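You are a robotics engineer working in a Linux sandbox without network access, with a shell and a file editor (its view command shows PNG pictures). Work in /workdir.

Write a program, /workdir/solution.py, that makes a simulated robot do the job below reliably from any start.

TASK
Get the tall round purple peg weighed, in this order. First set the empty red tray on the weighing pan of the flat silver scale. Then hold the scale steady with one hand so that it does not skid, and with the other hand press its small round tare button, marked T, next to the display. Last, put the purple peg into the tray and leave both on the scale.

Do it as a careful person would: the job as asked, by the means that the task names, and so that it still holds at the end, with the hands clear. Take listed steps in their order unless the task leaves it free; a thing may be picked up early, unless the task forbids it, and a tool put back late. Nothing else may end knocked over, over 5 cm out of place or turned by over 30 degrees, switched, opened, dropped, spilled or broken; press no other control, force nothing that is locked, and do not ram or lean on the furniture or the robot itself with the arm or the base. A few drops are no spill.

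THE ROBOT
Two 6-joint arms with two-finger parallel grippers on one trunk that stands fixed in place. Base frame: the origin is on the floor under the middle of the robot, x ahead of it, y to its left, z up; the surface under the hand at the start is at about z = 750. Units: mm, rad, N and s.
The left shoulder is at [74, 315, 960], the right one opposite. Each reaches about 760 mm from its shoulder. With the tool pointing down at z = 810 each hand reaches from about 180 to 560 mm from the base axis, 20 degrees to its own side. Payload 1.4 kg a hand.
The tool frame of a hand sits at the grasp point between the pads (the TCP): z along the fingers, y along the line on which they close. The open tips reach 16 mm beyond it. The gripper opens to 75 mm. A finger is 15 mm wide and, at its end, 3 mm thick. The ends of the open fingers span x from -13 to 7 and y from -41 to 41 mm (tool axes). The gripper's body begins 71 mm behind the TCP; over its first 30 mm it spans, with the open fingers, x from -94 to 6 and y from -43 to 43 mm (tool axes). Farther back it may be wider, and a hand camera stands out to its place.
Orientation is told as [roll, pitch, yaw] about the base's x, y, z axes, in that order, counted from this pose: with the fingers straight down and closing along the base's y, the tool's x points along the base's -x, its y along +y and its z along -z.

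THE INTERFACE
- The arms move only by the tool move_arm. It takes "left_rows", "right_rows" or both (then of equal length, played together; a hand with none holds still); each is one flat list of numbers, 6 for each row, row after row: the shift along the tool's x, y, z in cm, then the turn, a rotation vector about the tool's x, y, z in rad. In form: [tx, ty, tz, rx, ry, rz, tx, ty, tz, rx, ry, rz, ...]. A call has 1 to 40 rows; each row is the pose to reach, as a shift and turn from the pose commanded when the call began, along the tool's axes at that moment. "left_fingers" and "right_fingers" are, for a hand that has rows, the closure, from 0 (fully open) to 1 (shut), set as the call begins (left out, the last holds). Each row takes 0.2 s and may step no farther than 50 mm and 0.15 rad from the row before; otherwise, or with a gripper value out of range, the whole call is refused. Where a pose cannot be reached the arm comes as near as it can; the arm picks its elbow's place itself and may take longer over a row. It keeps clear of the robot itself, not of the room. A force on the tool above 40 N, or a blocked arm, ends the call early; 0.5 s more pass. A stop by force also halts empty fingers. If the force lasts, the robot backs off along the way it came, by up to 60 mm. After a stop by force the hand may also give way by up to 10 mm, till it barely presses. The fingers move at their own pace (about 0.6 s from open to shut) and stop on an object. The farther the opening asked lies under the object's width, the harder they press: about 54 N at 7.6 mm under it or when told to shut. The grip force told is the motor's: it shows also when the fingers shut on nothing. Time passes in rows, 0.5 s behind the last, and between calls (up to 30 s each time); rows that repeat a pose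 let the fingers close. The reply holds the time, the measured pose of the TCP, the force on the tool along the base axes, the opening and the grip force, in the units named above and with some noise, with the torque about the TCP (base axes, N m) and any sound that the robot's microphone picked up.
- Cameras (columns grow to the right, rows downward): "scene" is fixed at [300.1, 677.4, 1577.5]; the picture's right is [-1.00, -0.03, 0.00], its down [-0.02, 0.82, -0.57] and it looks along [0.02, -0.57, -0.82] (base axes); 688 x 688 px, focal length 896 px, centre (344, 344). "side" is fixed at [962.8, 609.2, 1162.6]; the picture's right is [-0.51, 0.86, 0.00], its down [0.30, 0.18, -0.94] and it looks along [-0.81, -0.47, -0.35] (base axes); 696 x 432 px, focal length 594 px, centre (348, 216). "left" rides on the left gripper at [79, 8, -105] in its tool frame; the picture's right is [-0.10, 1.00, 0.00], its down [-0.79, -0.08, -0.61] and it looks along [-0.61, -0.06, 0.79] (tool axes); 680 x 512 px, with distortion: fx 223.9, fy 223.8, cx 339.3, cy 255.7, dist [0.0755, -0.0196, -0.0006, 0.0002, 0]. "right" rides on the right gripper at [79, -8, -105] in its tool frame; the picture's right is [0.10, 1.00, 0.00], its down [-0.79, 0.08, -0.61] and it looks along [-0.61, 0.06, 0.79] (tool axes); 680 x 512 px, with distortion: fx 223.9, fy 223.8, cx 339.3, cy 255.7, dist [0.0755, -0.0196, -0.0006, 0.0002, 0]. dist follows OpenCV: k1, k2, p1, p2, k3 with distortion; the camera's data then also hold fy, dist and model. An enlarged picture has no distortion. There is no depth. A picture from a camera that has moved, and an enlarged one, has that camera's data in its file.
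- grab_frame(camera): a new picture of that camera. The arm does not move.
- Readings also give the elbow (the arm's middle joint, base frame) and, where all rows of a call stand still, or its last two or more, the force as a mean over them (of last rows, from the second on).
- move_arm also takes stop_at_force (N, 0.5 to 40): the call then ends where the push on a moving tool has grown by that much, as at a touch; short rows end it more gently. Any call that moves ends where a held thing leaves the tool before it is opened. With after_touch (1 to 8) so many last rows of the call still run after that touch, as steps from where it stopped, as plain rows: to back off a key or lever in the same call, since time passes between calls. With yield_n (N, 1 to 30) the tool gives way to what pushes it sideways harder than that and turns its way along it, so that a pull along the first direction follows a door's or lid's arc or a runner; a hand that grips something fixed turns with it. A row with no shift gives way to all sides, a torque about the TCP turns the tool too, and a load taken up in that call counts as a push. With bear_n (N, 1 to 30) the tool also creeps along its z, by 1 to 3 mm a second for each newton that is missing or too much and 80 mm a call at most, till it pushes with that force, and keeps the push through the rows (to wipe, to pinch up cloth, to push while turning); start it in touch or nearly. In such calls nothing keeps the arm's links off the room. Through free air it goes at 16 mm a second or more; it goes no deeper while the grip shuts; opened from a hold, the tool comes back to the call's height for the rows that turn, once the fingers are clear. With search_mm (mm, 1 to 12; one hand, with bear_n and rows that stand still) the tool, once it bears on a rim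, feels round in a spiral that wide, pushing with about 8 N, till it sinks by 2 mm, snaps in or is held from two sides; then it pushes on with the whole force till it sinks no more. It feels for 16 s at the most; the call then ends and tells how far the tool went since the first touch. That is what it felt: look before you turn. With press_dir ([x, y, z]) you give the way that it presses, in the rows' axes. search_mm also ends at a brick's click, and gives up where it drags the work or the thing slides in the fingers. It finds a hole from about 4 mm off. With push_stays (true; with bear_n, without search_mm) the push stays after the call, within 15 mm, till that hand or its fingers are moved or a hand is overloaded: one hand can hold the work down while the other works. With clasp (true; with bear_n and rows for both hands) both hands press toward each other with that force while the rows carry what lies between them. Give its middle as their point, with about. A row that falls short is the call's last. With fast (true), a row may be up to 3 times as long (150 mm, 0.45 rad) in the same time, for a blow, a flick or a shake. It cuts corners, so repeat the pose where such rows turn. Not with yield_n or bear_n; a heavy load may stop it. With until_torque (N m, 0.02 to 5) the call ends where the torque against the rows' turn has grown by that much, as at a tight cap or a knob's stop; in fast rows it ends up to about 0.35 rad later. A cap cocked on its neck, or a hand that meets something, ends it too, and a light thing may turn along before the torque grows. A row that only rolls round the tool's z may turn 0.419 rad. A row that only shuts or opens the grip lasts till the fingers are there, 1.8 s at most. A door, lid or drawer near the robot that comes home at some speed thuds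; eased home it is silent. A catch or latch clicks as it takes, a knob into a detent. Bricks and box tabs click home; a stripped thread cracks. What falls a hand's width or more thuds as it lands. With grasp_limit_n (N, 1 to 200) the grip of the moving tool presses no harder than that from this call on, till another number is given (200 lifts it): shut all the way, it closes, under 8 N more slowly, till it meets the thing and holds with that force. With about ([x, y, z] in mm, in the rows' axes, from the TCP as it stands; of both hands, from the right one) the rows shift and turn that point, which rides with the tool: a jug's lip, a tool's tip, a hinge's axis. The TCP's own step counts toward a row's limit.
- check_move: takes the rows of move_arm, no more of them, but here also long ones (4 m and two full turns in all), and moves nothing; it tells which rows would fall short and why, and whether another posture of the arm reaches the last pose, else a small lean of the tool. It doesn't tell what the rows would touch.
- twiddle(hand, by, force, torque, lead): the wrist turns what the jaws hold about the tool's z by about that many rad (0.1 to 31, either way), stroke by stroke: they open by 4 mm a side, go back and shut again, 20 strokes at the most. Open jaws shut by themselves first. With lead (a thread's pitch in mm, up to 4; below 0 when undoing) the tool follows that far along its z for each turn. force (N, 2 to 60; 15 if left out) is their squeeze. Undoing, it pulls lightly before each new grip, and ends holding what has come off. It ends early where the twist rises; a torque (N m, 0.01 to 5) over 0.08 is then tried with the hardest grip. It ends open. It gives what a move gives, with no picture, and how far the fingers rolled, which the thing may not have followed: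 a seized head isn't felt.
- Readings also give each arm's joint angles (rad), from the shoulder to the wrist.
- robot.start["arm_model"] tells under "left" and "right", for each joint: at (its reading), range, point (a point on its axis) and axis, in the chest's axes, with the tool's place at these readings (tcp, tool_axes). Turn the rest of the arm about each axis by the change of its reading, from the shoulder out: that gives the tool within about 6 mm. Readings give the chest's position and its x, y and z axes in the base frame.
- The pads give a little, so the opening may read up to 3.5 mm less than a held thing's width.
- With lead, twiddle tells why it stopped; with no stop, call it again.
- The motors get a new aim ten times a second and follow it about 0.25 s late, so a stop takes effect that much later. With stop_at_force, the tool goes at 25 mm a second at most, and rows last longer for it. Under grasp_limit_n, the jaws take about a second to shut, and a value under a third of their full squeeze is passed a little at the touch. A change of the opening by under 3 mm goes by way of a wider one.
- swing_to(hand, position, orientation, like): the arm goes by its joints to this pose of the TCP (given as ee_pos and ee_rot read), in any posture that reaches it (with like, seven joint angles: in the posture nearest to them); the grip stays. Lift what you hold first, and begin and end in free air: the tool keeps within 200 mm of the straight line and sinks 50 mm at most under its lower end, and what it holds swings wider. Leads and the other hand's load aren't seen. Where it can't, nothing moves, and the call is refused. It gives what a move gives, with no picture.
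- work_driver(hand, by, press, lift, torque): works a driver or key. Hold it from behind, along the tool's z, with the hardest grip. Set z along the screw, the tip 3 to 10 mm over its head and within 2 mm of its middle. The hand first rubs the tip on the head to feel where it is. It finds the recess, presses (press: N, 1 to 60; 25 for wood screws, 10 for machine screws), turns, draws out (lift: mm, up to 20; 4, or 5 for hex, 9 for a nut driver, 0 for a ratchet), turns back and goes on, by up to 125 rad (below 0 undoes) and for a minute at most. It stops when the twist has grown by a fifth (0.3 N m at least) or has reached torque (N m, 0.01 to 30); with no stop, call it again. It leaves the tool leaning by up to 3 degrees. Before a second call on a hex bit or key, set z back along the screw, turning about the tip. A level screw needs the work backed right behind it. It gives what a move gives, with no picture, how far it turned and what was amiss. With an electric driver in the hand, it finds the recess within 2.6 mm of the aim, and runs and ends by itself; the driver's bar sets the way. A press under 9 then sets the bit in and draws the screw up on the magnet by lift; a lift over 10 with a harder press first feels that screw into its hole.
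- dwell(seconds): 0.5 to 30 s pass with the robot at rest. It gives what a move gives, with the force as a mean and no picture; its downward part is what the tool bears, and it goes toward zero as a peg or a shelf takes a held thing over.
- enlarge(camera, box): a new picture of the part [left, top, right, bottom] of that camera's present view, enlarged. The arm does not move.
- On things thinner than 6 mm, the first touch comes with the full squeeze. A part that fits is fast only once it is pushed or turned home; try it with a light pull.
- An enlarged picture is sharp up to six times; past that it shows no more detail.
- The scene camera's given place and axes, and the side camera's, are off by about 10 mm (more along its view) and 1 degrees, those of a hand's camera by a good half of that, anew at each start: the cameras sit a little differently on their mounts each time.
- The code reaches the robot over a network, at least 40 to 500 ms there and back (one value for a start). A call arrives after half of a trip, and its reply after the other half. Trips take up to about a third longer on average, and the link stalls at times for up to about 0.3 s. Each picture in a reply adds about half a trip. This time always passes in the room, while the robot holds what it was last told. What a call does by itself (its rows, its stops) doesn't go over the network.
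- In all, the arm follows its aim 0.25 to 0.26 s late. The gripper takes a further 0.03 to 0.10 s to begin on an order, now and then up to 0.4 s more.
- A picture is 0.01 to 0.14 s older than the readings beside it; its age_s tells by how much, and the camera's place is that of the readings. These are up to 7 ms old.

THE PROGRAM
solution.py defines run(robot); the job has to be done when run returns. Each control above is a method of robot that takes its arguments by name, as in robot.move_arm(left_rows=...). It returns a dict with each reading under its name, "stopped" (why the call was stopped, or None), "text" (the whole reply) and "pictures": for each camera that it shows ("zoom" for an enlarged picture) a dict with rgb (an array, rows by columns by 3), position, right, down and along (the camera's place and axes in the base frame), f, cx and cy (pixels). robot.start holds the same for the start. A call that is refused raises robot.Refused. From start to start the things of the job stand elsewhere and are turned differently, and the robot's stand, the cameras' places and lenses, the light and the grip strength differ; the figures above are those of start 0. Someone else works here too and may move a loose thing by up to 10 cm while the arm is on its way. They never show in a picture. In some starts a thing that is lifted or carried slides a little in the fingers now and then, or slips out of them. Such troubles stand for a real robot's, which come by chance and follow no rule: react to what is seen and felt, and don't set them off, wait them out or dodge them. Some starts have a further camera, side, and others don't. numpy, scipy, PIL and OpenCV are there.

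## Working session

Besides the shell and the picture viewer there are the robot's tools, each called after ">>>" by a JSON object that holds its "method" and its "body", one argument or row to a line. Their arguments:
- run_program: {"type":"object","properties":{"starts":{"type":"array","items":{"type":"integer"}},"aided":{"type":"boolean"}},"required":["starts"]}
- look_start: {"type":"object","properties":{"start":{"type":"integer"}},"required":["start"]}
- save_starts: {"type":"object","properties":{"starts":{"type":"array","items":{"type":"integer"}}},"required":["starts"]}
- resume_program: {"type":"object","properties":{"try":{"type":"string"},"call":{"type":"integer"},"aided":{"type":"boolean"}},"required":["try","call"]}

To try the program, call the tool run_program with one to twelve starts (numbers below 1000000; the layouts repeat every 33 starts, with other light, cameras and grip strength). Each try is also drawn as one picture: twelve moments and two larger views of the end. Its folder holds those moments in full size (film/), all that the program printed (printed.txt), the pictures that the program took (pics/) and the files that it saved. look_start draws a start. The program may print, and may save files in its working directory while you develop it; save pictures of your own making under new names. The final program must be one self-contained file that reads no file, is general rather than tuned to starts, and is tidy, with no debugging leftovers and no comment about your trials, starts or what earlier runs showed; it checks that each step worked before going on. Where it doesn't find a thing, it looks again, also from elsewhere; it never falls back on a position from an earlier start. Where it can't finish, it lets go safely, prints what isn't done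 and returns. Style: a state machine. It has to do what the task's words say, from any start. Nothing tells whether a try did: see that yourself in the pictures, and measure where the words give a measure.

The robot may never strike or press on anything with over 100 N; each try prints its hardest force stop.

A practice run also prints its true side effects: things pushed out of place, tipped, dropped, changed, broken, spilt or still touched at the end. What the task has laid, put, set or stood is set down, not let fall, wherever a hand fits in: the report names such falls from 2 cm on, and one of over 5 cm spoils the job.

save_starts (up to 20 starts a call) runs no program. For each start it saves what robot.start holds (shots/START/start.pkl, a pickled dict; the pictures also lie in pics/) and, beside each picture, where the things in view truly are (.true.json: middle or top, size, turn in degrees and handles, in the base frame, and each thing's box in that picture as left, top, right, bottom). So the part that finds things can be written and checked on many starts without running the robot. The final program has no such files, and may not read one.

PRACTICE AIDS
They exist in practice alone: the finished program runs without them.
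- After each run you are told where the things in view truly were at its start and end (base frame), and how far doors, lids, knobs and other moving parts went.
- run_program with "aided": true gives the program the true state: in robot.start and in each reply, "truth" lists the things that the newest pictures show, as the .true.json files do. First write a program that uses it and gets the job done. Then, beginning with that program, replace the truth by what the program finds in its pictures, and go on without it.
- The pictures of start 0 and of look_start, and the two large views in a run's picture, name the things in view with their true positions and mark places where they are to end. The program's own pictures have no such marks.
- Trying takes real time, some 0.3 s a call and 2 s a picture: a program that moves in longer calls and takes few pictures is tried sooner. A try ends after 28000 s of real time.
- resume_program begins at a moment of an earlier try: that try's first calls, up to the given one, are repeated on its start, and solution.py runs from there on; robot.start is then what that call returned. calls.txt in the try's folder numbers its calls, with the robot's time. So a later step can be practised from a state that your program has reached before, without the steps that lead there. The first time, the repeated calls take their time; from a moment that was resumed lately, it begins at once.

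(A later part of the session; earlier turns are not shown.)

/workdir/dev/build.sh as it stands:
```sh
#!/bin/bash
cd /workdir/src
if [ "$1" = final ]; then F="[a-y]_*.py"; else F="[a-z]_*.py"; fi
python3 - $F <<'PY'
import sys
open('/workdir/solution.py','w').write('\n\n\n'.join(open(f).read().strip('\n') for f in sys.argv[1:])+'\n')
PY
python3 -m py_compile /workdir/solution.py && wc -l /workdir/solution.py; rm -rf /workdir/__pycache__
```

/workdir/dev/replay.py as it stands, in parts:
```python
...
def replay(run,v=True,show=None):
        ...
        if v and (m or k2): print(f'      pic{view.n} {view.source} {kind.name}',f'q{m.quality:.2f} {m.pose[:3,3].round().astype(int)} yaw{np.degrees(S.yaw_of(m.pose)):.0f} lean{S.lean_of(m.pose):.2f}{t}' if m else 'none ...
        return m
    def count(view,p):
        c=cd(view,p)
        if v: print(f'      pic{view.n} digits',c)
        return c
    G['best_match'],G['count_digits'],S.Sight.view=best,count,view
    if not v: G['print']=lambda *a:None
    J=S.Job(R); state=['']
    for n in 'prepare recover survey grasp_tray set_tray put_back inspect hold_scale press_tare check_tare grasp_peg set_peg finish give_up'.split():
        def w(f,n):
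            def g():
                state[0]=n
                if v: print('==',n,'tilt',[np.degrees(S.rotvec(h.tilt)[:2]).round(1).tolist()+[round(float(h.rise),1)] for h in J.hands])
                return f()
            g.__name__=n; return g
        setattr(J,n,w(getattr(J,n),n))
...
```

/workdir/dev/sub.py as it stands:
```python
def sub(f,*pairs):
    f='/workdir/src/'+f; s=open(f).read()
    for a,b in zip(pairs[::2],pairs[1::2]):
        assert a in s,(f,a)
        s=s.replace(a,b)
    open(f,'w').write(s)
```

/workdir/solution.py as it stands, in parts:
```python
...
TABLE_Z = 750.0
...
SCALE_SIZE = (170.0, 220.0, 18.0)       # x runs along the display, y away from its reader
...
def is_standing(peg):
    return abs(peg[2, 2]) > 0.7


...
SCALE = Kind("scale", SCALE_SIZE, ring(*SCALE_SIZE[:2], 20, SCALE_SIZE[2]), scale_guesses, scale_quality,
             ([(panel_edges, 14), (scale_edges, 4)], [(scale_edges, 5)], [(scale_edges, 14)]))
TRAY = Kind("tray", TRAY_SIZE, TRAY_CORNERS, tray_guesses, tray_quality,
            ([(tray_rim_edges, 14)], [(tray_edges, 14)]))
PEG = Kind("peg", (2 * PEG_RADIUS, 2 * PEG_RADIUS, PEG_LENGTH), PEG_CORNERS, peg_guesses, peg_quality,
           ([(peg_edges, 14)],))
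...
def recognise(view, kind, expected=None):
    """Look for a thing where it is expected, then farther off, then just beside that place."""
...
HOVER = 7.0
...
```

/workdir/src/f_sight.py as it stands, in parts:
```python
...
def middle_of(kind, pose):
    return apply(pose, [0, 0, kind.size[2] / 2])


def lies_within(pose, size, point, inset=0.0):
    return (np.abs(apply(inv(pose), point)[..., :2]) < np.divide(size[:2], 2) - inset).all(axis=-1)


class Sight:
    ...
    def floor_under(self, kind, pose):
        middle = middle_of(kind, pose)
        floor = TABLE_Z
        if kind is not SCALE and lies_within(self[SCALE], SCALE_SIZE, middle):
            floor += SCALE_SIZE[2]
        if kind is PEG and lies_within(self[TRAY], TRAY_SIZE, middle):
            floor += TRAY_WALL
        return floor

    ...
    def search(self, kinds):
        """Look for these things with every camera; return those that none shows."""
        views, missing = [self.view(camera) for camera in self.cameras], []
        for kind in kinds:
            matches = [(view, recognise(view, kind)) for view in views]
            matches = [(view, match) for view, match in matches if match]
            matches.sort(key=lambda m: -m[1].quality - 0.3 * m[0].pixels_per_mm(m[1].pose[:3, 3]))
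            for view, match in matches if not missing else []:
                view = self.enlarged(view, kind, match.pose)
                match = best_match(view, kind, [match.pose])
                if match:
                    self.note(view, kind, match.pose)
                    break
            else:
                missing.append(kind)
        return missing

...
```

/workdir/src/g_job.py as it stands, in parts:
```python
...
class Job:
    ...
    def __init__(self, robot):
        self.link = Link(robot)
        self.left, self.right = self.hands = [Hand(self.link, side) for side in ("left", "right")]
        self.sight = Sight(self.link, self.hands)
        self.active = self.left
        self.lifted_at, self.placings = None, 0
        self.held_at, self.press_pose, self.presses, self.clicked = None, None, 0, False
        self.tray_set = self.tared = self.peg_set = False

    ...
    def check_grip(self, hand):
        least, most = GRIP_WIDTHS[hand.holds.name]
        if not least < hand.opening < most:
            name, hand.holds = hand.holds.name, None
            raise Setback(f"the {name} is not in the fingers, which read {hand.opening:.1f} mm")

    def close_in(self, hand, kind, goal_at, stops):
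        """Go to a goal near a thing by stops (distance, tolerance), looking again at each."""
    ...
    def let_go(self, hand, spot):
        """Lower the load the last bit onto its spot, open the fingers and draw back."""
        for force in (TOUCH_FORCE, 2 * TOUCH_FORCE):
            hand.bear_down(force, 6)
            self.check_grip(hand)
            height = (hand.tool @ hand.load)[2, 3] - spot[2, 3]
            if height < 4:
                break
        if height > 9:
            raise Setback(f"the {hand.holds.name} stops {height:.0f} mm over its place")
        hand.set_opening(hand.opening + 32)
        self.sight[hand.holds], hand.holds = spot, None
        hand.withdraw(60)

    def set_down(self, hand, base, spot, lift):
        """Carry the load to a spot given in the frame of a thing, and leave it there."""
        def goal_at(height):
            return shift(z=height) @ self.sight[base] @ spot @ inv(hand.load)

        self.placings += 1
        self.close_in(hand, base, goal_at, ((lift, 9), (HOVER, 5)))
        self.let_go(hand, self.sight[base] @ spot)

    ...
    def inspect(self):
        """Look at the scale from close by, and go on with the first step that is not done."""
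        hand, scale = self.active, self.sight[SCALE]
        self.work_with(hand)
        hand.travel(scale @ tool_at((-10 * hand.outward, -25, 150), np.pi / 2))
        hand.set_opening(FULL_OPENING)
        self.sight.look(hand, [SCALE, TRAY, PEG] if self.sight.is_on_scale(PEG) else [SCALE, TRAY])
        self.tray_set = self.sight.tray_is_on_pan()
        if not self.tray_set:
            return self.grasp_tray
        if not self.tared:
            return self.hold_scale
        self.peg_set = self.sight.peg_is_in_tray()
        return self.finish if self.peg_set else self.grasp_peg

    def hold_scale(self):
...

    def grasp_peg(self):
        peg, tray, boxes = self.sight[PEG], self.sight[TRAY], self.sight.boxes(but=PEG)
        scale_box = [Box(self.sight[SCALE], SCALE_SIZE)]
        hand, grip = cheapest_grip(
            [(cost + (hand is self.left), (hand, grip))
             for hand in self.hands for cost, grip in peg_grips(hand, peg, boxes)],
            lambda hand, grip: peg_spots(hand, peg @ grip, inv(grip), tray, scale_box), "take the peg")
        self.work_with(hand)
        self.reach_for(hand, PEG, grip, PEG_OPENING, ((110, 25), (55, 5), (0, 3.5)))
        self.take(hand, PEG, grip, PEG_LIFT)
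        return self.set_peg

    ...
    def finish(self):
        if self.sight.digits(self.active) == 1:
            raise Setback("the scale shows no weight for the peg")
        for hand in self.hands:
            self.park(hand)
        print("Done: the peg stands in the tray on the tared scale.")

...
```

```bash
cd /workdir/dev; sed -i "s/    J=S.Job(R); state=\[''\]/    J=S.Job(R); state=['']/" replay.py; python3 replay.py 016_start27 > /tmp/o.txt; awk '/== set_tray/{f=1} f' /tmp/o.txt | grep -v " peg q" | cut -c1-140 | head -90
```

```text
== set_tray tilt [[-2.5, -0.4, 2.8], [0.0, 0.0, 0.0]]
 24 32s l n17 d[-286  -98   26]  -> [335  69 820] F[0 0 0] w0.0 what the hand held has left it
set_tray: the left hand was stopped: what the hand held has left it
== recover tilt [[-2.5, -0.4, 2.8], [0.0, 0.0, 0.0]]
recover: the tray is not in the fingers, which read 0.0 mm
== recover tilt [[-2.5, -0.4, 2.8], [0.0, 0.0, 0.0]]
 25 33s l n4 d[ -7  13 -68]  -> [336  69 882] F[ 0  0 -2] w0.0 
 26 35s l n3 d[0 0 0] {'left_fingers': 0.0} -> [337  69 882] F[ 1  0 -2] w74.8 
== survey tilt [[-2.5, -0.4, 2.8], [0.0, 0.0, 0.0]]
      pic28 right scale q0.89 [348 -18 745] yaw-89 lean0.05
      pic30 side scale q0.87 [373   5 750] yaw-88 lean0.01
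      pic31 right scale q1.00 [350  -6 735] yaw-89 lean0.03
      pic27 left tray q1.00 [383  72 771] yaw95 lean0.02
      pic28 right tray q1.00 [374  71 748] yaw94 lean0.05
      pic29 scene tray q0.94 [371  45 737] yaw93 lean0.03
      pic30 side tray q0.92 [373  86 752] yaw92 lean0.02
      pic32 left tray q1.00 [383  72 771] yaw95 lean0.02
== grasp_tray tilt [[-2.5, -0.4, 2.8], [0.0, 0.0, 0.0]]
 34 43s l n20 d[77 32  4]  -> [367 144 878] F[ 1 -1 -1] w74.8 
 35 45s l n3 d[0 0 0] {'left_fingers': 0.44} -> [367 144 878] F[ 2 -1 -1] w41.6 
 36 46s l n2 d[ 4  4 -1]  -> [364 147 878] F[ 2 -2 -2] w41.6 
      pic37 left tray q1.00 [387  72 769] yaw95 lean0.03
 38 47s l n3 d[-4  7 54]  -> [376 151 832] F[ 2 -1  2] w41.6 
      pic39 left tray q1.00 [389  73 750] yaw95 lean0.00
 40 50s l n3 d[ 1 -5 46] {'stop_at_force': 18} -> [383 143 786] F[0 0 2] w41.6 
      pic41 left tray q1.00 [388  70 750] yaw94 lean0.00
 42 52s l n3 d[0 0 0] {'left_fingers': 1.0} -> [382 142 787] F[2 1 4] w2.4 
 43 54s l n3 d[0 0 0] {'left_fingers': 1.0} -> [382 143 787] F[-2  1  4] w2.4 
 44 55s l n4 d[-13  -8 -55]  -> [382 142 832] F[ 0  1 -4] w2.0 
      pic45 left tray q0.97 [  5 -70  34] yaw91 lean2.95 LOAD [  5.1 -70.   33.6]
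== set_tray tilt [[-0.9, -0.9, -14.6], [0.0, 0.0, 0.0]]
 46 57s l n6 d[ 34 -87   8]  -> [359  51 835] F[-3  2  0] w2.0 
      pic47 left tray q0.95 [  5 -70  34] yaw91 lean2.95 LOAD [  5.1 -69.9  34. ]
set_tray: the left hand does not see the scale
== recover tilt [[-0.9, -0.9, -14.6], [0.0, 0.0, 0.0]]
== survey tilt [[-0.9, -0.9, -14.6], [0.0, 0.0, 0.0]]
      pic48 left scale q0.59 [176  -3 777] yaw74 lean0.04
      pic49 right scale q0.87 [350  -8 736] yaw-89 lean0.04
      pic52 right scale q1.00 [350  -6 735] yaw-89 lean0.03
== set_tray tilt [[-0.9, -0.9, -14.6], [0.0, 0.0, 0.0]]
 54 63s l n2 d[ 1 -2 -1]  -> [359  50 836] F[-3  3  0] w2.0 
      pic55 left tray q0.96 [  5 -70  34] yaw91 lean2.95 LOAD [  5.  -69.9  34.1]
      pic55 left scale q0.60 [182 -18 778] yaw83 lean0.03
set_tray: the left hand does not see the scale
== recover tilt [[-0.9, -0.9, -14.6], [0.0, 0.0, 0.0]]
== survey tilt [[-0.9, -0.9, -14.6], [0.0, 0.0, 0.0]]
      pic57 right scale q0.88 [350  -8 736] yaw-89 lean0.04
      pic60 right scale q1.00 [350  -6 735] yaw-89 lean0.03
== set_tray tilt [[-0.9, -0.9, -14.6], [0.0, 0.0, 0.0]]
      pic62 left tray q0.96 [  5 -70  34] yaw91 lean2.95 LOAD [  5.  -69.9  34.1]
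      pic62 left scale q0.59 [178 -10 778] yaw78 lean0.04
set_tray: the left hand does not see the scale
== recover tilt [[-0.9, -0.9, -14.6], [0.0, 0.0, 0.0]]
== survey tilt [[-0.9, -0.9, -14.6], [0.0, 0.0, 0.0]]
      pic64 right scale q0.89 [350  -8 736] yaw-89 lean0.04
      pic67 right scale q0.99 [350  -6 735] yaw-89 lean0.03
== set_tray tilt [[-0.9, -0.9, -14.6], [0.0, 0.0, 0.0]]
 69 71s l n2 d[-1  4 -5]  -> [358  53 836] F[-1  0 -2] w2.0 
      pic70 left tray q0.96 [  5 -70  34] yaw91 lean2.95 LOAD [  5.  -69.9  34.1]
      pic70 left scale q0.69 [185 -22 782] yaw86 lean0.04
set_tray: the left hand does not see the scale
== recover tilt [[-0.9, -0.9, -14.6], [0.0, 0.0, 0.0]]
== survey tilt [[-0.9, -0.9, -14.6], [0.0, 0.0, 0.0]]
      pic71 left scale q0.67 [186 -24 781] yaw87 lean0.04
      pic72 right scale q0.87 [350  -9 736] yaw-89 lean0.04
      pic75 right scale q0.99 [351  -6 735] yaw-89 lean0.03
== set_tray tilt [[-0.9, -0.9, -14.6], [0.0, 0.0, 0.0]]
== put_back tilt [[-0.9, -0.9, -14.6], [0.0, 0.0, 0.0]]
 77 79s l n13 d[ 10 220 -21]  -> [337 272 833] F[ 0 -1 -1] w2.0 
 78 82s l n4 d[ 6  5 41] {'stop_at_force': 18} -> [339 272 796] F[0 0 1] w2.0 
 79 84s l n6 d[0 0 0] {'bear_n': 2} -> [340 272 787] F[ 0 -1  1] w2.0 
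 80 85s l n3 d[0 0 0] {'left_fingers': 0.55} -> [339 271 787] F[0 0 2] w34.0 
 81 87s l n4 d[ -5   0 -68]  -> [332 277 848] F[ 0  0 -2] w34.0 
== recover tilt [[-0.9, -0.9, -14.6], [0.0, 0.0, 0.0]]
 82 88s l n3 d[ -7  -9 -51]  -> [332 276 901] F[ 0  1 -1] w34.0 
 83 90s l n3 d[0 0 0] {'left_fingers': 0.0} -> [331 276 901] F[ 1  1 -2] w75.2 
== survey tilt [[-0.9, -0.9, -14.6], [0.0, 0.0, 0.0]]
      pic85 right scale q0.89 [349 -12 739] yaw-89 lean0.05
      pic86 scene scale q0.96 [372  -1 753] yaw-90 lean0.02
      pic87 side scale q0.86 [357  11 738] yaw-88 lean0.03
      pic88 scene scale q0.99 [361 -12 740] yaw-90 lean0.00
      pic84 left tray q1.00 [340 201 731] yaw92 lean0.02
      pic86 scene tray q1.00 [333 179 728] yaw90 lean0.02
      pic87 side tray q1.00 [318 221 727] yaw90 lean0.03
      pic89 scene tray q1.00 [330 178 725] yaw90 lean0.03
== grasp_tray tilt [[-0.9, -0.9, -14.6], [0.0, 0.0, 0.0]]
 91 99s l n21 d[ 46 -20   2]  -> [288 254 896] F[-2 -1  0] w75.2 
 92 100s l n2 d[ 8 -5 21]  -> [287 250 878] F[0 0 2] w75.2 
 93 101s l n3 d[0 0 0] {'left_fingers': 0.44} -> [287 249 878] F[0 0 1] w42.0 
 94 102s l n2 d[ 3  4 -5]  -> [286 252 877] F[-3 -1 -1] w42.0 
```

```bash
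cd /workdir/dev; python3 replay.py 016_start1 > /tmp/o1.txt 2>&1 & python3 replay.py 016_start27 "[47,49,50,51]" > /tmp/o.txt; cp m.png m0.png; wait; grep -n -A14 "recover: the peg" /tmp/o1.txt | cut -c1-120
```

```text
147:recover: the peg is not in the fingers, which read 0.0 mm
148-== recover tilt [[0.7, 4.7, -8.4], [0.3, 3.6, -0.0]]
149-100 133s r n3 d[ -9   1 -33]  -> [377 -95 885] F[ 0  0 -2] w0.0 
150-101 134s r n3 d[0 0 0] {'right_fingers': 0.0} -> [378 -95 885] F[ 0  0 -2] w74.7 
151-== survey tilt [[0.7, 4.7, -8.4], [0.3, 3.6, -0.0]]
152-      pic102 left scale q0.59 [ 541 -398  741] yaw120 lean0.03
153-      pic102 left tray q0.99 [413  14 752] yaw135 lean0.04
154-      pic103 right tray q1.00 [407   9 763] yaw135 lean0.07
155-      pic104 scene tray q0.99 [399  -6 745] yaw134 lean0.03
156-      pic105 side tray q0.99 [408  19 764] yaw134 lean0.01
157-      pic102 left peg q0.62 [398 -51 764] yaw16 lean1.60
158-      pic103 right peg q0.88 [393 -55 779] yaw176 lean1.56
159-      pic104 scene peg q0.65 [380 -74 753] yaw18 lean1.57
160-      pic105 side peg q0.73 [370 -42 764] yaw18 lean1.58
161-106 140s r n11 d[ 116 -208  -95]  -> [ 301 -330  949] F[ 0  1 -1] w74.7 
```

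View /workdir/dev/m0.png

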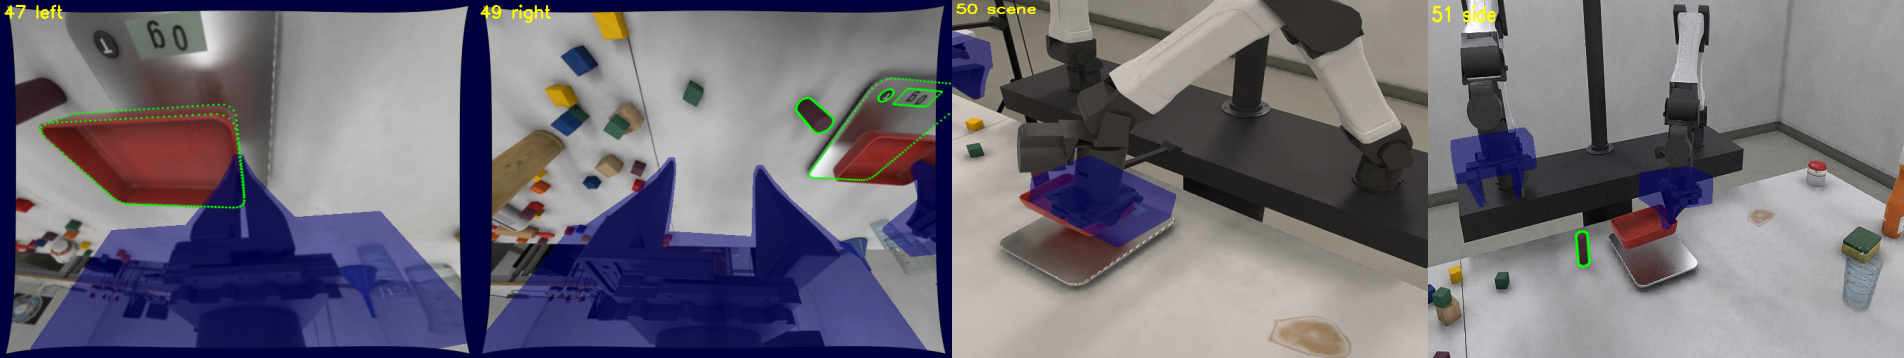

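```bash
cd /workdir/dev; python3 - <<'EOF'
from sub import sub
sub('f_sight.py',
'''        middle = middle_of(kind, pose)
        floor = TABLE_Z
        if kind is not SCALE and lies_within(self[SCALE], SCALE_SIZE, middle):
            floor += SCALE_SIZE[2]
''','''        middle = middle_of(kind, pose)
        floor = TABLE_Z
        if kind is not SCALE and lies_within(self[SCALE], SCALE_SIZE, middle, -kind.size[1] / 4):
            floor += SCALE_SIZE[2]
''',
'''            matches = [(view, recognise(view, kind)) for view in views]
''','''            last_seen = self.poses.get(kind.name)
            matches = [(view, recognise(view, kind) or last_seen is not None
                        and recognise(view, kind, last_seen)) for view in views]
''')
sub('g_job.py',
'''        self.lifted_at, self.placings = None, 0
''','''        self.lifted_at, self.placings, self.fallen = None, 0, set()
''',
'''            name, hand.holds = hand.holds.name, None
''','''            name, hand.holds = hand.holds.name, None
            self.fallen.add(name)
''',
'''        self.sight[hand.holds], hand.holds = spot, None
''','''        self.fallen.discard(hand.holds.name)
        self.sight[hand.holds], hand.holds = spot, None
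''',
'''        self.placings += 1
        self.close_in(hand, base, goal_at, ((lift, 9), (HOVER, 5)))
''','''        lift += 20 * self.placings                      # each new try looks from higher up
        self.placings += 1
        self.close_in(hand, base, goal_at, ((lift, 9), (HOVER, 5)))
''',
'''        """Look at the scale from close by, and go on with the first step that is not done."""
''','''        """Look at the scale from close by, and go on with the first step that is not done.

        What has fallen into its place is set down anew, if the fingers can get at it."""
''',
'''        if not self.tray_set:
            return self.grasp_tray
''','''        if not self.tray_set or TRAY.name in self.fallen:
            return self.grasp_tray
''',
'''        return self.finish if self.peg_set else self.grasp_peg
''','''        if not self.peg_set or PEG.name in self.fallen and is_standing(self.sight[PEG]):
            return self.grasp_peg
        return self.finish
''',
'''    def grasp_peg(self):
''','''    def grasp_peg(self):
        self.peg_set = False
''',
'the peg stands in the tray','the peg is in the tray')
EOF
./build.sh; cat drop_tail.py >> ../solution.py
```

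```text
1495 /workdir/solution.py
```

>>> {"method": "run_program", "body": {
  "starts": [1,9,27,11,23,30],
  "aided": true
}}

```text
start 1: the program ran to its end; ended at 222 s after 178 calls; force stops 0; side effects: none; picture: runs/017_start1/film.png
truly, at the start (base frame, mm): sorting tray middle [380.0, 314.0, 764.0], turned 164.0 degrees; bench scale pan top [409.0, 8.0, 768.0], turned -47.0 degrees; bench scale middle [396.0, -4.0, 759.0], turned -47.0 degrees; bench scale tare button middle [371.0, -103.0, 769.0], slid to -0.0 (shut 0.0, open 2.0); thick peg middle [341.0, -227.0, 785.0], turned -24.0 degrees; dial middle [270.0, 720.0, 798.0], turned to 0.0 degrees (shut 0.0, open 355.0); kitchen timer middle [270.0, 720.0, 767.0], turned -80.0 degrees; cube middle [296.0, -313.0, 762.0], turned -26.0 degrees; sponge middle [590.0, 560.0, 766.0]; cube middle [225.0, -411.0, 762.0], turned -82.0 degrees; small spray bottle trigger middle [560.0, 749.0, 930.0], turned to -0.0 degrees (shut 0.0, open 20.0); cube middle [345.0, -433.0, 797.0], turned -44.0 degrees; small spray bottle middle [570.0, 720.0, 862.0], turned -70.0 degrees; plain wooden block middle [345.0, -427.0, 767.0], turned -63.0 degrees
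truly, at the end (base frame, mm): sorting tray middle [397.0, 18.0, 782.0], turned 133.0 degrees; bench scale pan top [409.0, 8.0, 768.0], turned -47.0 degrees; bench scale middle [396.0, -4.0, 759.0], turned -47.0 degrees; bench scale tare button middle [371.0, -103.0, 769.0], slid to -0.0 (shut 0.0, open 2.0); thick peg middle [397.0, 22.0, 786.0], turned -33.0 degrees; cube middle [296.0, -313.0, 762.0], turned -26.0 degrees; cube middle [345.0, -433.0, 797.0], turned -44.0 degrees; plain wooden block middle [345.0, -427.0, 767.0], turned -63.0 degrees; cube middle [225.0, -411.0, 762.0], turned -82.0 degrees; cube middle [266.0, -468.0, 762.0], turned -64.0 degrees; cube middle [351.0, -519.0, 787.0], turned -56.0 degrees; cube middle [316.0, -521.0, 762.0], turned -90.0 degrees; cube middle [350.0, -520.0, 762.0], turned -60.0 degrees; cube middle [471.0, -443.0, 762.0], turned -28.0 degrees; plain wooden block middle [462.0, -502.0, 767.0], turned -61.0 degrees; white cylinder cap middle [415.0, -611.0, 977.0], turned -70.0 degrees
truly, parts that move: bench scale tare button slides from 0 (shut) to 2 (open) mm: -0 at the start, -0 to 2 on the way, -0 at the end; dial turns from 0 (shut) to 355 (open) degrees: 0 at the start, 0 to 0 on the way, 0 at the end; small spray bottle trigger turns from 0 (shut) to 20 (open) degrees: -0 at the start, -0 to -0 on the way, -0 at the end
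INJECTED drop tray 0.75 0.0
set_tray: the left hand was stopped: what the hand held has left it
recover: the tray is not in the fingers, which read 0.0 mm
INJECTED drop peg 0.55 0.0
set_peg: the right hand was stopped: what the hand held has left it
recover: the peg is not in the fingers, which read 0.0 mm
grasp_peg: the right hand does not see the peg
Done: the peg is in the tray on the tared scale.
calls 175 cpu 17

start 9: the program ran to its end; ended at 220 s after 165 calls; force stops 0; side effects: none; picture: runs/017_start9/film.png
truly, at the start (base frame, mm): sorting tray middle [428.0, 352.0, 764.0], turned -140.0 degrees; bench scale pan top [478.0, 48.0, 768.0], turned -77.0 degrees; bench scale middle [460.0, 44.0, 759.0], turned -77.0 degrees; bench scale tare button middle [388.0, -29.0, 769.0], slid to -0.0 (shut 0.0, open 2.0); thick peg middle [358.0, -97.0, 785.0], turned -75.0 degrees; cube middle [296.0, -363.0, 762.0], turned -26.0 degrees
truly, at the end (base frame, mm): sorting tray middle [477.0, 40.0, 782.0], turned 102.0 degrees; bench scale pan top [478.0, 48.0, 768.0], turned -77.0 degrees; bench scale middle [460.0, 44.0, 759.0], turned -77.0 degrees; bench scale tare button middle [389.0, -29.0, 769.0], slid to -0.0 (shut 0.0, open 2.0); thick peg middle [485.0, 18.0, 786.0], turned 57.0 degrees; cube middle [296.0, -363.0, 762.0], turned -26.0 degrees; cube middle [345.0, -483.0, 797.0], turned -44.0 degrees; plain wooden block middle [345.0, -477.0, 767.0], turned -63.0 degrees; cube middle [225.0, -460.0, 762.0], turned -82.0 degrees; cube middle [267.0, -518.0, 762.0], turned -63.0 degrees; cube middle [351.0, -569.0, 787.0], turned -56.0 degrees; cube middle [471.0, -493.0, 762.0], turned -28.0 degrees; cube middle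 [316.0, -571.0, 762.0], turned -90.0 degrees; cube middle [350.0, -570.0, 762.0], turned -60.0 degrees; plain wooden block middle [462.0, -552.0, 767.0], turned -61.0 degrees; cube middle [207.0, -611.0, 762.0], turned -105.0 degrees
truly, parts that move: bench scale tare button slides from 0 (shut) to 2 (open) mm: -0 at the start, -0 to 2 on the way, -0 at the end; dial turns from 0 (shut) to 355 (open) degrees: 0 at the start, 0 to 0 on the way, 0 at the end
grasp_tray: the tray is somewhere else
INJECTED drop tray 0.45 0.0
set_tray: the left hand was stopped: what the hand held has left it
recover: the tray is not in the fingers, which read 0.0 mm
INJECTED drop peg 0.55 0.0
set_peg: the right hand was stopped: what the hand held has left it
recover: the peg is not in the fingers, which read 0.0 mm
set_peg: the peg stops 10 mm over its place
Done: the peg is in the tray on the tared scale.
calls 162 cpu 17

start 27: the program ran to its end; ended at 161 s after 125 calls; force stops 0; side effects: none; picture: runs/017_start27/film.png
truly, at the start (base frame, mm): sorting tray middle [378.0, 313.0, 764.0], turned -72.0 degrees; bench scale pan top [376.0, 0.0, 768.0], turned -90.0 degrees; bench scale middle [358.0, 0.0, 759.0], turned -90.0 degrees; bench scale tare button middle [272.0, -56.0, 769.0], slid to -0.0 (shut 0.0, open 2.0); thick peg middle [305.0, -167.0, 785.0], turned -69.0 degrees; cube middle [296.0, -363.0, 762.0], turned -26.0 degrees; sponge middle [590.0, 510.0, 766.0]; measuring beaker middle [710.0, 350.0, 800.0], turned -90.0 degrees
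truly, at the end (base frame, mm): sorting tray middle [377.0, 2.0, 782.0], turned -89.0 degrees; bench scale pan top [376.0, 0.0, 768.0], turned -90.0 degrees; bench scale middle [358.0, 0.0, 759.0], turned -90.0 degrees; bench scale tare button middle [272.0, -56.0, 769.0], slid to -0.0 (shut 0.0, open 2.0); thick peg middle [378.0, 3.0, 807.0], turned -115.0 degrees; cube middle [296.0, -363.0, 762.0], turned -26.0 degrees; cube middle [345.0, -483.0, 797.0], turned -44.0 degrees; plain wooden block middle [345.0, -477.0, 767.0], turned -63.0 degrees; cube middle [225.0, -461.0, 762.0], turned -82.0 degrees; cube middle [266.0, -518.0, 762.0], turned -64.0 degrees; cube middle [351.0, -569.0, 787.0], turned -56.0 degrees; cube middle [471.0, -493.0, 762.0], turned -28.0 degrees; cube middle [316.0, -571.0, 762.0], turned -90.0 degrees; cube middle [350.0, -570.0, 762.0], turned -60.0 degrees; plain wooden block middle [462.0, -552.0, 767.0], turned -61.0 degrees; cube middle [535.0, -509.0, 762.0], turned -26.0 degrees
truly, parts that move: bench scale tare button slides from 0 (shut) to 2 (open) mm: -0 at the start, -0 to 2 on the way, -0 at the end; dial turns from 0 (shut) to 355 (open) degrees: 0 at the start, 0 to 0 on the way, 0 at the end
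INJECTED drop tray 0.75 0.0
set_tray: the left hand was stopped: what the hand held has left it
recover: the tray is not in the fingers, which read 0.0 mm
INJECTED drop peg 0.7 26.0
set_peg: the right hand was stopped: what the hand held has left it
Done: the peg is in the tray on the tared scale.
calls 122 cpu 13

start 11: the program ran to its end; ended at 154 s after 125 calls; force stops 0; side effects: peg thick was dropped, not set down; thick peg was let fall 5 cm into its place; picture: runs/017_start11/film.png
truly, at the start (base frame, mm): sorting tray middle [534.0, 203.0, 764.0], turned -107.0 degrees; bench scale pan top [487.0, -33.0, 768.0], turned -100.0 degrees; bench scale middle [469.0, -30.0, 759.0], turned -100.0 degrees; bench scale tare button middle [375.0, -70.0, 769.0], slid to -0.0 (shut 0.0, open 2.0); thick peg middle [269.0, -163.0, 785.0], turned -44.0 degrees; dial middle [320.0, 670.0, 798.0], turned to 0.0 degrees (shut 0.0, open 355.0); kitchen timer middle [320.0, 670.0, 767.0], turned -80.0 degrees; cube middle [346.0, -363.0, 762.0], turned -26.0 degrees; cube middle [275.0, -461.0, 762.0], turned -82.0 degrees; cube middle [395.0, -483.0, 797.0], turned -44.0 degrees; plain wooden block middle [395.0, -477.0, 767.0], turned -63.0 degrees; small spray bottle trigger middle [610.0, 699.0, 930.0], turned to -0.0 degrees (shut 0.0, open 20.0); sponge middle [640.0, 510.0, 766.0]; cube middle [316.0, -518.0, 762.0], turned -64.0 degrees; small spray bottle middle [620.0, 670.0, 862.0], turned -70.0 degrees
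truly, at the end (base frame, mm): sorting tray middle [490.0, -32.0, 782.0], turned -99.0 degrees; bench scale pan top [487.0, -33.0, 768.0], turned -99.0 degrees; bench scale middle [469.0, -30.0, 759.0], turned -99.0 degrees; bench scale tare button middle [375.0, -70.0, 769.0], slid to -0.0 (shut 0.0, open 2.0); thick peg middle [505.0, -37.0, 798.0], turned -78.0 degrees; cube middle [346.0, -363.0, 762.0], turned -26.0 degrees; cube middle [275.0, -461.0, 762.0], turned -82.0 degrees; cube middle [395.0, -483.0, 797.0], turned -44.0 degrees; plain wooden block middle [395.0, -477.0, 767.0], turned -63.0 degrees; cube middle [316.0, -518.0, 762.0], turned -64.0 degrees; cube middle [401.0, -569.0, 787.0], turned -56.0 degrees; cube middle [366.0, -571.0, 762.0], turned -90.0 degrees; cube middle [400.0, -570.0, 762.0], turned -60.0 degrees; cube middle [521.0, -493.0, 762.0], turned -28.0 degrees; cube middle [257.0, -612.0, 762.0], turned -105.0 degrees; plain wooden block middle [512.0, -552.0, 767.0], turned -61.0 degrees
truly, parts that move: bench scale tare button slides from 0 (shut) to 2 (open) mm: -0 at the start, -0 to 2 on the way, -0 at the end; dial turns from 0 (shut) to 355 (open) degrees: 0 at the start, 0 to 0 on the way, 0 at the end; small spray bottle trigger turns from 0 (shut) to 20 (open) degrees: -0 at the start, -0 to -0 on the way, -0 at the end
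INJECTED drop tray 0.75 0.0
set_tray: the left hand was stopped: what the hand held has left it
recover: the tray is not in the fingers, which read 0.0 mm
INJECTED drop peg 1.0 0.0
set_peg: the right hand was stopped: what the hand held has left it
recover: the peg is not in the fingers, which read 0.0 mm
Done: the peg is in the tray on the tared scale.
calls 122 cpu 12

start 23: the program ran to its end; ended at 190 s after 140 calls; force stops 0; side effects: none; picture: runs/017_start23/film.png
truly, at the start (base frame, mm): sorting tray middle [395.0, 283.0, 764.0], turned 97.0 degrees; bench scale pan top [444.0, 37.0, 768.0], turned -48.0 degrees; bench scale middle [431.0, 25.0, 759.0], turned -48.0 degrees; bench scale tare button middle [404.0, -74.0, 769.0], slid to -0.0 (shut 0.0, open 2.0); thick peg middle [353.0, -240.0, 785.0], turned -139.0 degrees; cube middle [296.0, -313.0, 762.0], turned -26.0 degrees; cube middle [225.0, -410.0, 762.0], turned -82.0 degrees; cube middle [345.0, -433.0, 797.0], turned -44.0 degrees; plain wooden block middle [345.0, -427.0, 767.0], turned -63.0 degrees
truly, at the end (base frame, mm): sorting tray middle [445.0, 39.0, 782.0], turned 133.0 degrees; bench scale pan top [444.0, 37.0, 768.0], turned -48.0 degrees; bench scale middle [431.0, 25.0, 759.0], turned -48.0 degrees; bench scale tare button middle [404.0, -74.0, 769.0], slid to -0.0 (shut 0.0, open 2.0); thick peg middle [450.0, 43.0, 807.0], turned -139.0 degrees; cube middle [296.0, -313.0, 762.0], turned -26.0 degrees; cube middle [345.0, -433.0, 797.0], turned -44.0 degrees; plain wooden block middle [345.0, -427.0, 767.0], turned -63.0 degrees; cube middle [225.0, -410.0, 762.0], turned -82.0 degrees; cube middle [267.0, -468.0, 762.0],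 turned -63.0 degrees; cube middle [351.0, -519.0, 787.0], turned -56.0 degrees; cube middle [316.0, -521.0, 762.0], turned -90.0 degrees; cube middle [350.0, -520.0, 762.0], turned -60.0 degrees; cube middle [471.0, -443.0, 762.0], turned -28.0 degrees; plain wooden block middle [462.0, -502.0, 767.0], turned -61.0 degrees; white cylinder cap middle [415.0, -611.0, 977.0], turned -70.0 degrees
truly, parts that move: bench scale tare button slides from 0 (shut) to 2 (open) mm: -0 at the start, -0 to 2 on the way, -0 at the end; dial turns from 0 (shut) to 355 (open) degrees: 0 at the start, 0 to 0 on the way, 0 at the end
INJECTED drop tray 0.75 0.0
set_tray: the left hand was stopped: what the hand held has left it
recover: the tray is not in the fingers, which read 0.0 mm
INJECTED drop peg 1.0 0.0
set_peg: the right hand was stopped: what the hand held has left it
recover: the peg is not in the fingers, which read 0.0 mm
Done: the peg is in the tray on the tared scale.
calls 137 cpu 13

start 30: the program ran to its end; ended at 167 s after 153 calls; force stops 0; side effects: none; picture: runs/017_start30/film.png
truly, at the start (base frame, mm): sorting tray middle [400.0, 231.0, 764.0], turned 94.0 degrees; bench scale pan top [452.0, -88.0, 768.0], turned -108.0 degrees; bench scale middle [435.0, -82.0, 759.0], turned -108.0 degrees; bench scale tare button middle [336.0, -108.0, 769.0], slid to -0.0 (shut 0.0, open 2.0); thick peg middle [345.0, -297.0, 785.0], turned -123.0 degrees; dial middle [320.0, 620.0, 798.0], turned to 0.0 degrees (shut 0.0, open 355.0); kitchen timer middle [320.0, 620.0, 767.0], turned -80.0 degrees; small spray bottle trigger middle [610.0, 649.0, 930.0], turned to -0.0 degrees (shut 0.0, open 20.0); cube middle [346.0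, -413.0, 762.0], turned -26.0 degrees; small spray bottle middle [620.0, 620.0, 862.0], turned -70.0 degrees; sponge middle [640.0, 460.0, 766.0]
truly, at the end (base frame, mm): sorting tray middle [464.0, -82.0, 782.0], turned 72.0 degrees; bench scale pan top [452.0, -88.0, 768.0], turned -108.0 degrees; bench scale middle [435.0, -82.0, 759.0], turned -108.0 degrees; bench scale tare button middle [336.0, -108.0, 769.0], slid to -0.0 (shut 0.0, open 2.0); thick peg middle [458.0, -92.0, 786.0], turned -133.0 degrees; cube middle [346.0, -413.0, 762.0], turned -26.0 degrees; cube middle [275.0, -511.0, 762.0], turned -82.0 degrees; cube middle [395.0, -533.0, 797.0], turned -44.0 degrees; plain wooden block middle [395.0, -527.0, 767.0], turned -63.0 degrees; cube middle [316.0, -568.0, 762.0], turned -64.0 degrees; dial middle [320.0, 620.0, 798.0], turned to 0.0 degrees (shut 0.0, open 355.0); kitchen timer middle [320.0, 620.0, 767.0], turned -80.0 degrees; cube middle [401.0, -619.0, 787.0], turned -56.0 degrees; cube middle [366.0, -621.0, 762.0], turned -90.0 degrees; cube middle [400.0, -620.0, 762.0], turned -60.0 degrees; cube middle [521.0, -543.0, 762.0], turned -28.0 degrees
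truly, parts that move: bench scale tare button slides from 0 (shut) to 2 (open) mm: -0 at the start, -0 to 2 on the way, -0 at the end; dial turns from 0 (shut) to 355 (open) degrees: 0 at the start, 0 to 0 on the way, 0 at the end; small spray bottle trigger turns from 0 (shut) to 20 (open) degrees: -0 at the start, -0 to -0 on the way, -0 at the end
INJECTED drop tray 0.55 0.0
set_tray: the left hand was stopped: what the hand held has left it
recover: the tray is not in the fingers, which read 0.0 mm
INJECTED drop peg 0.4 0.0
set_peg: the right hand was stopped: what the hand held has left it
recover: the peg is not in the fingers, which read 0.0 mm
Done: the peg is in the tray on the tared scale.
calls 150 cpu 15
```

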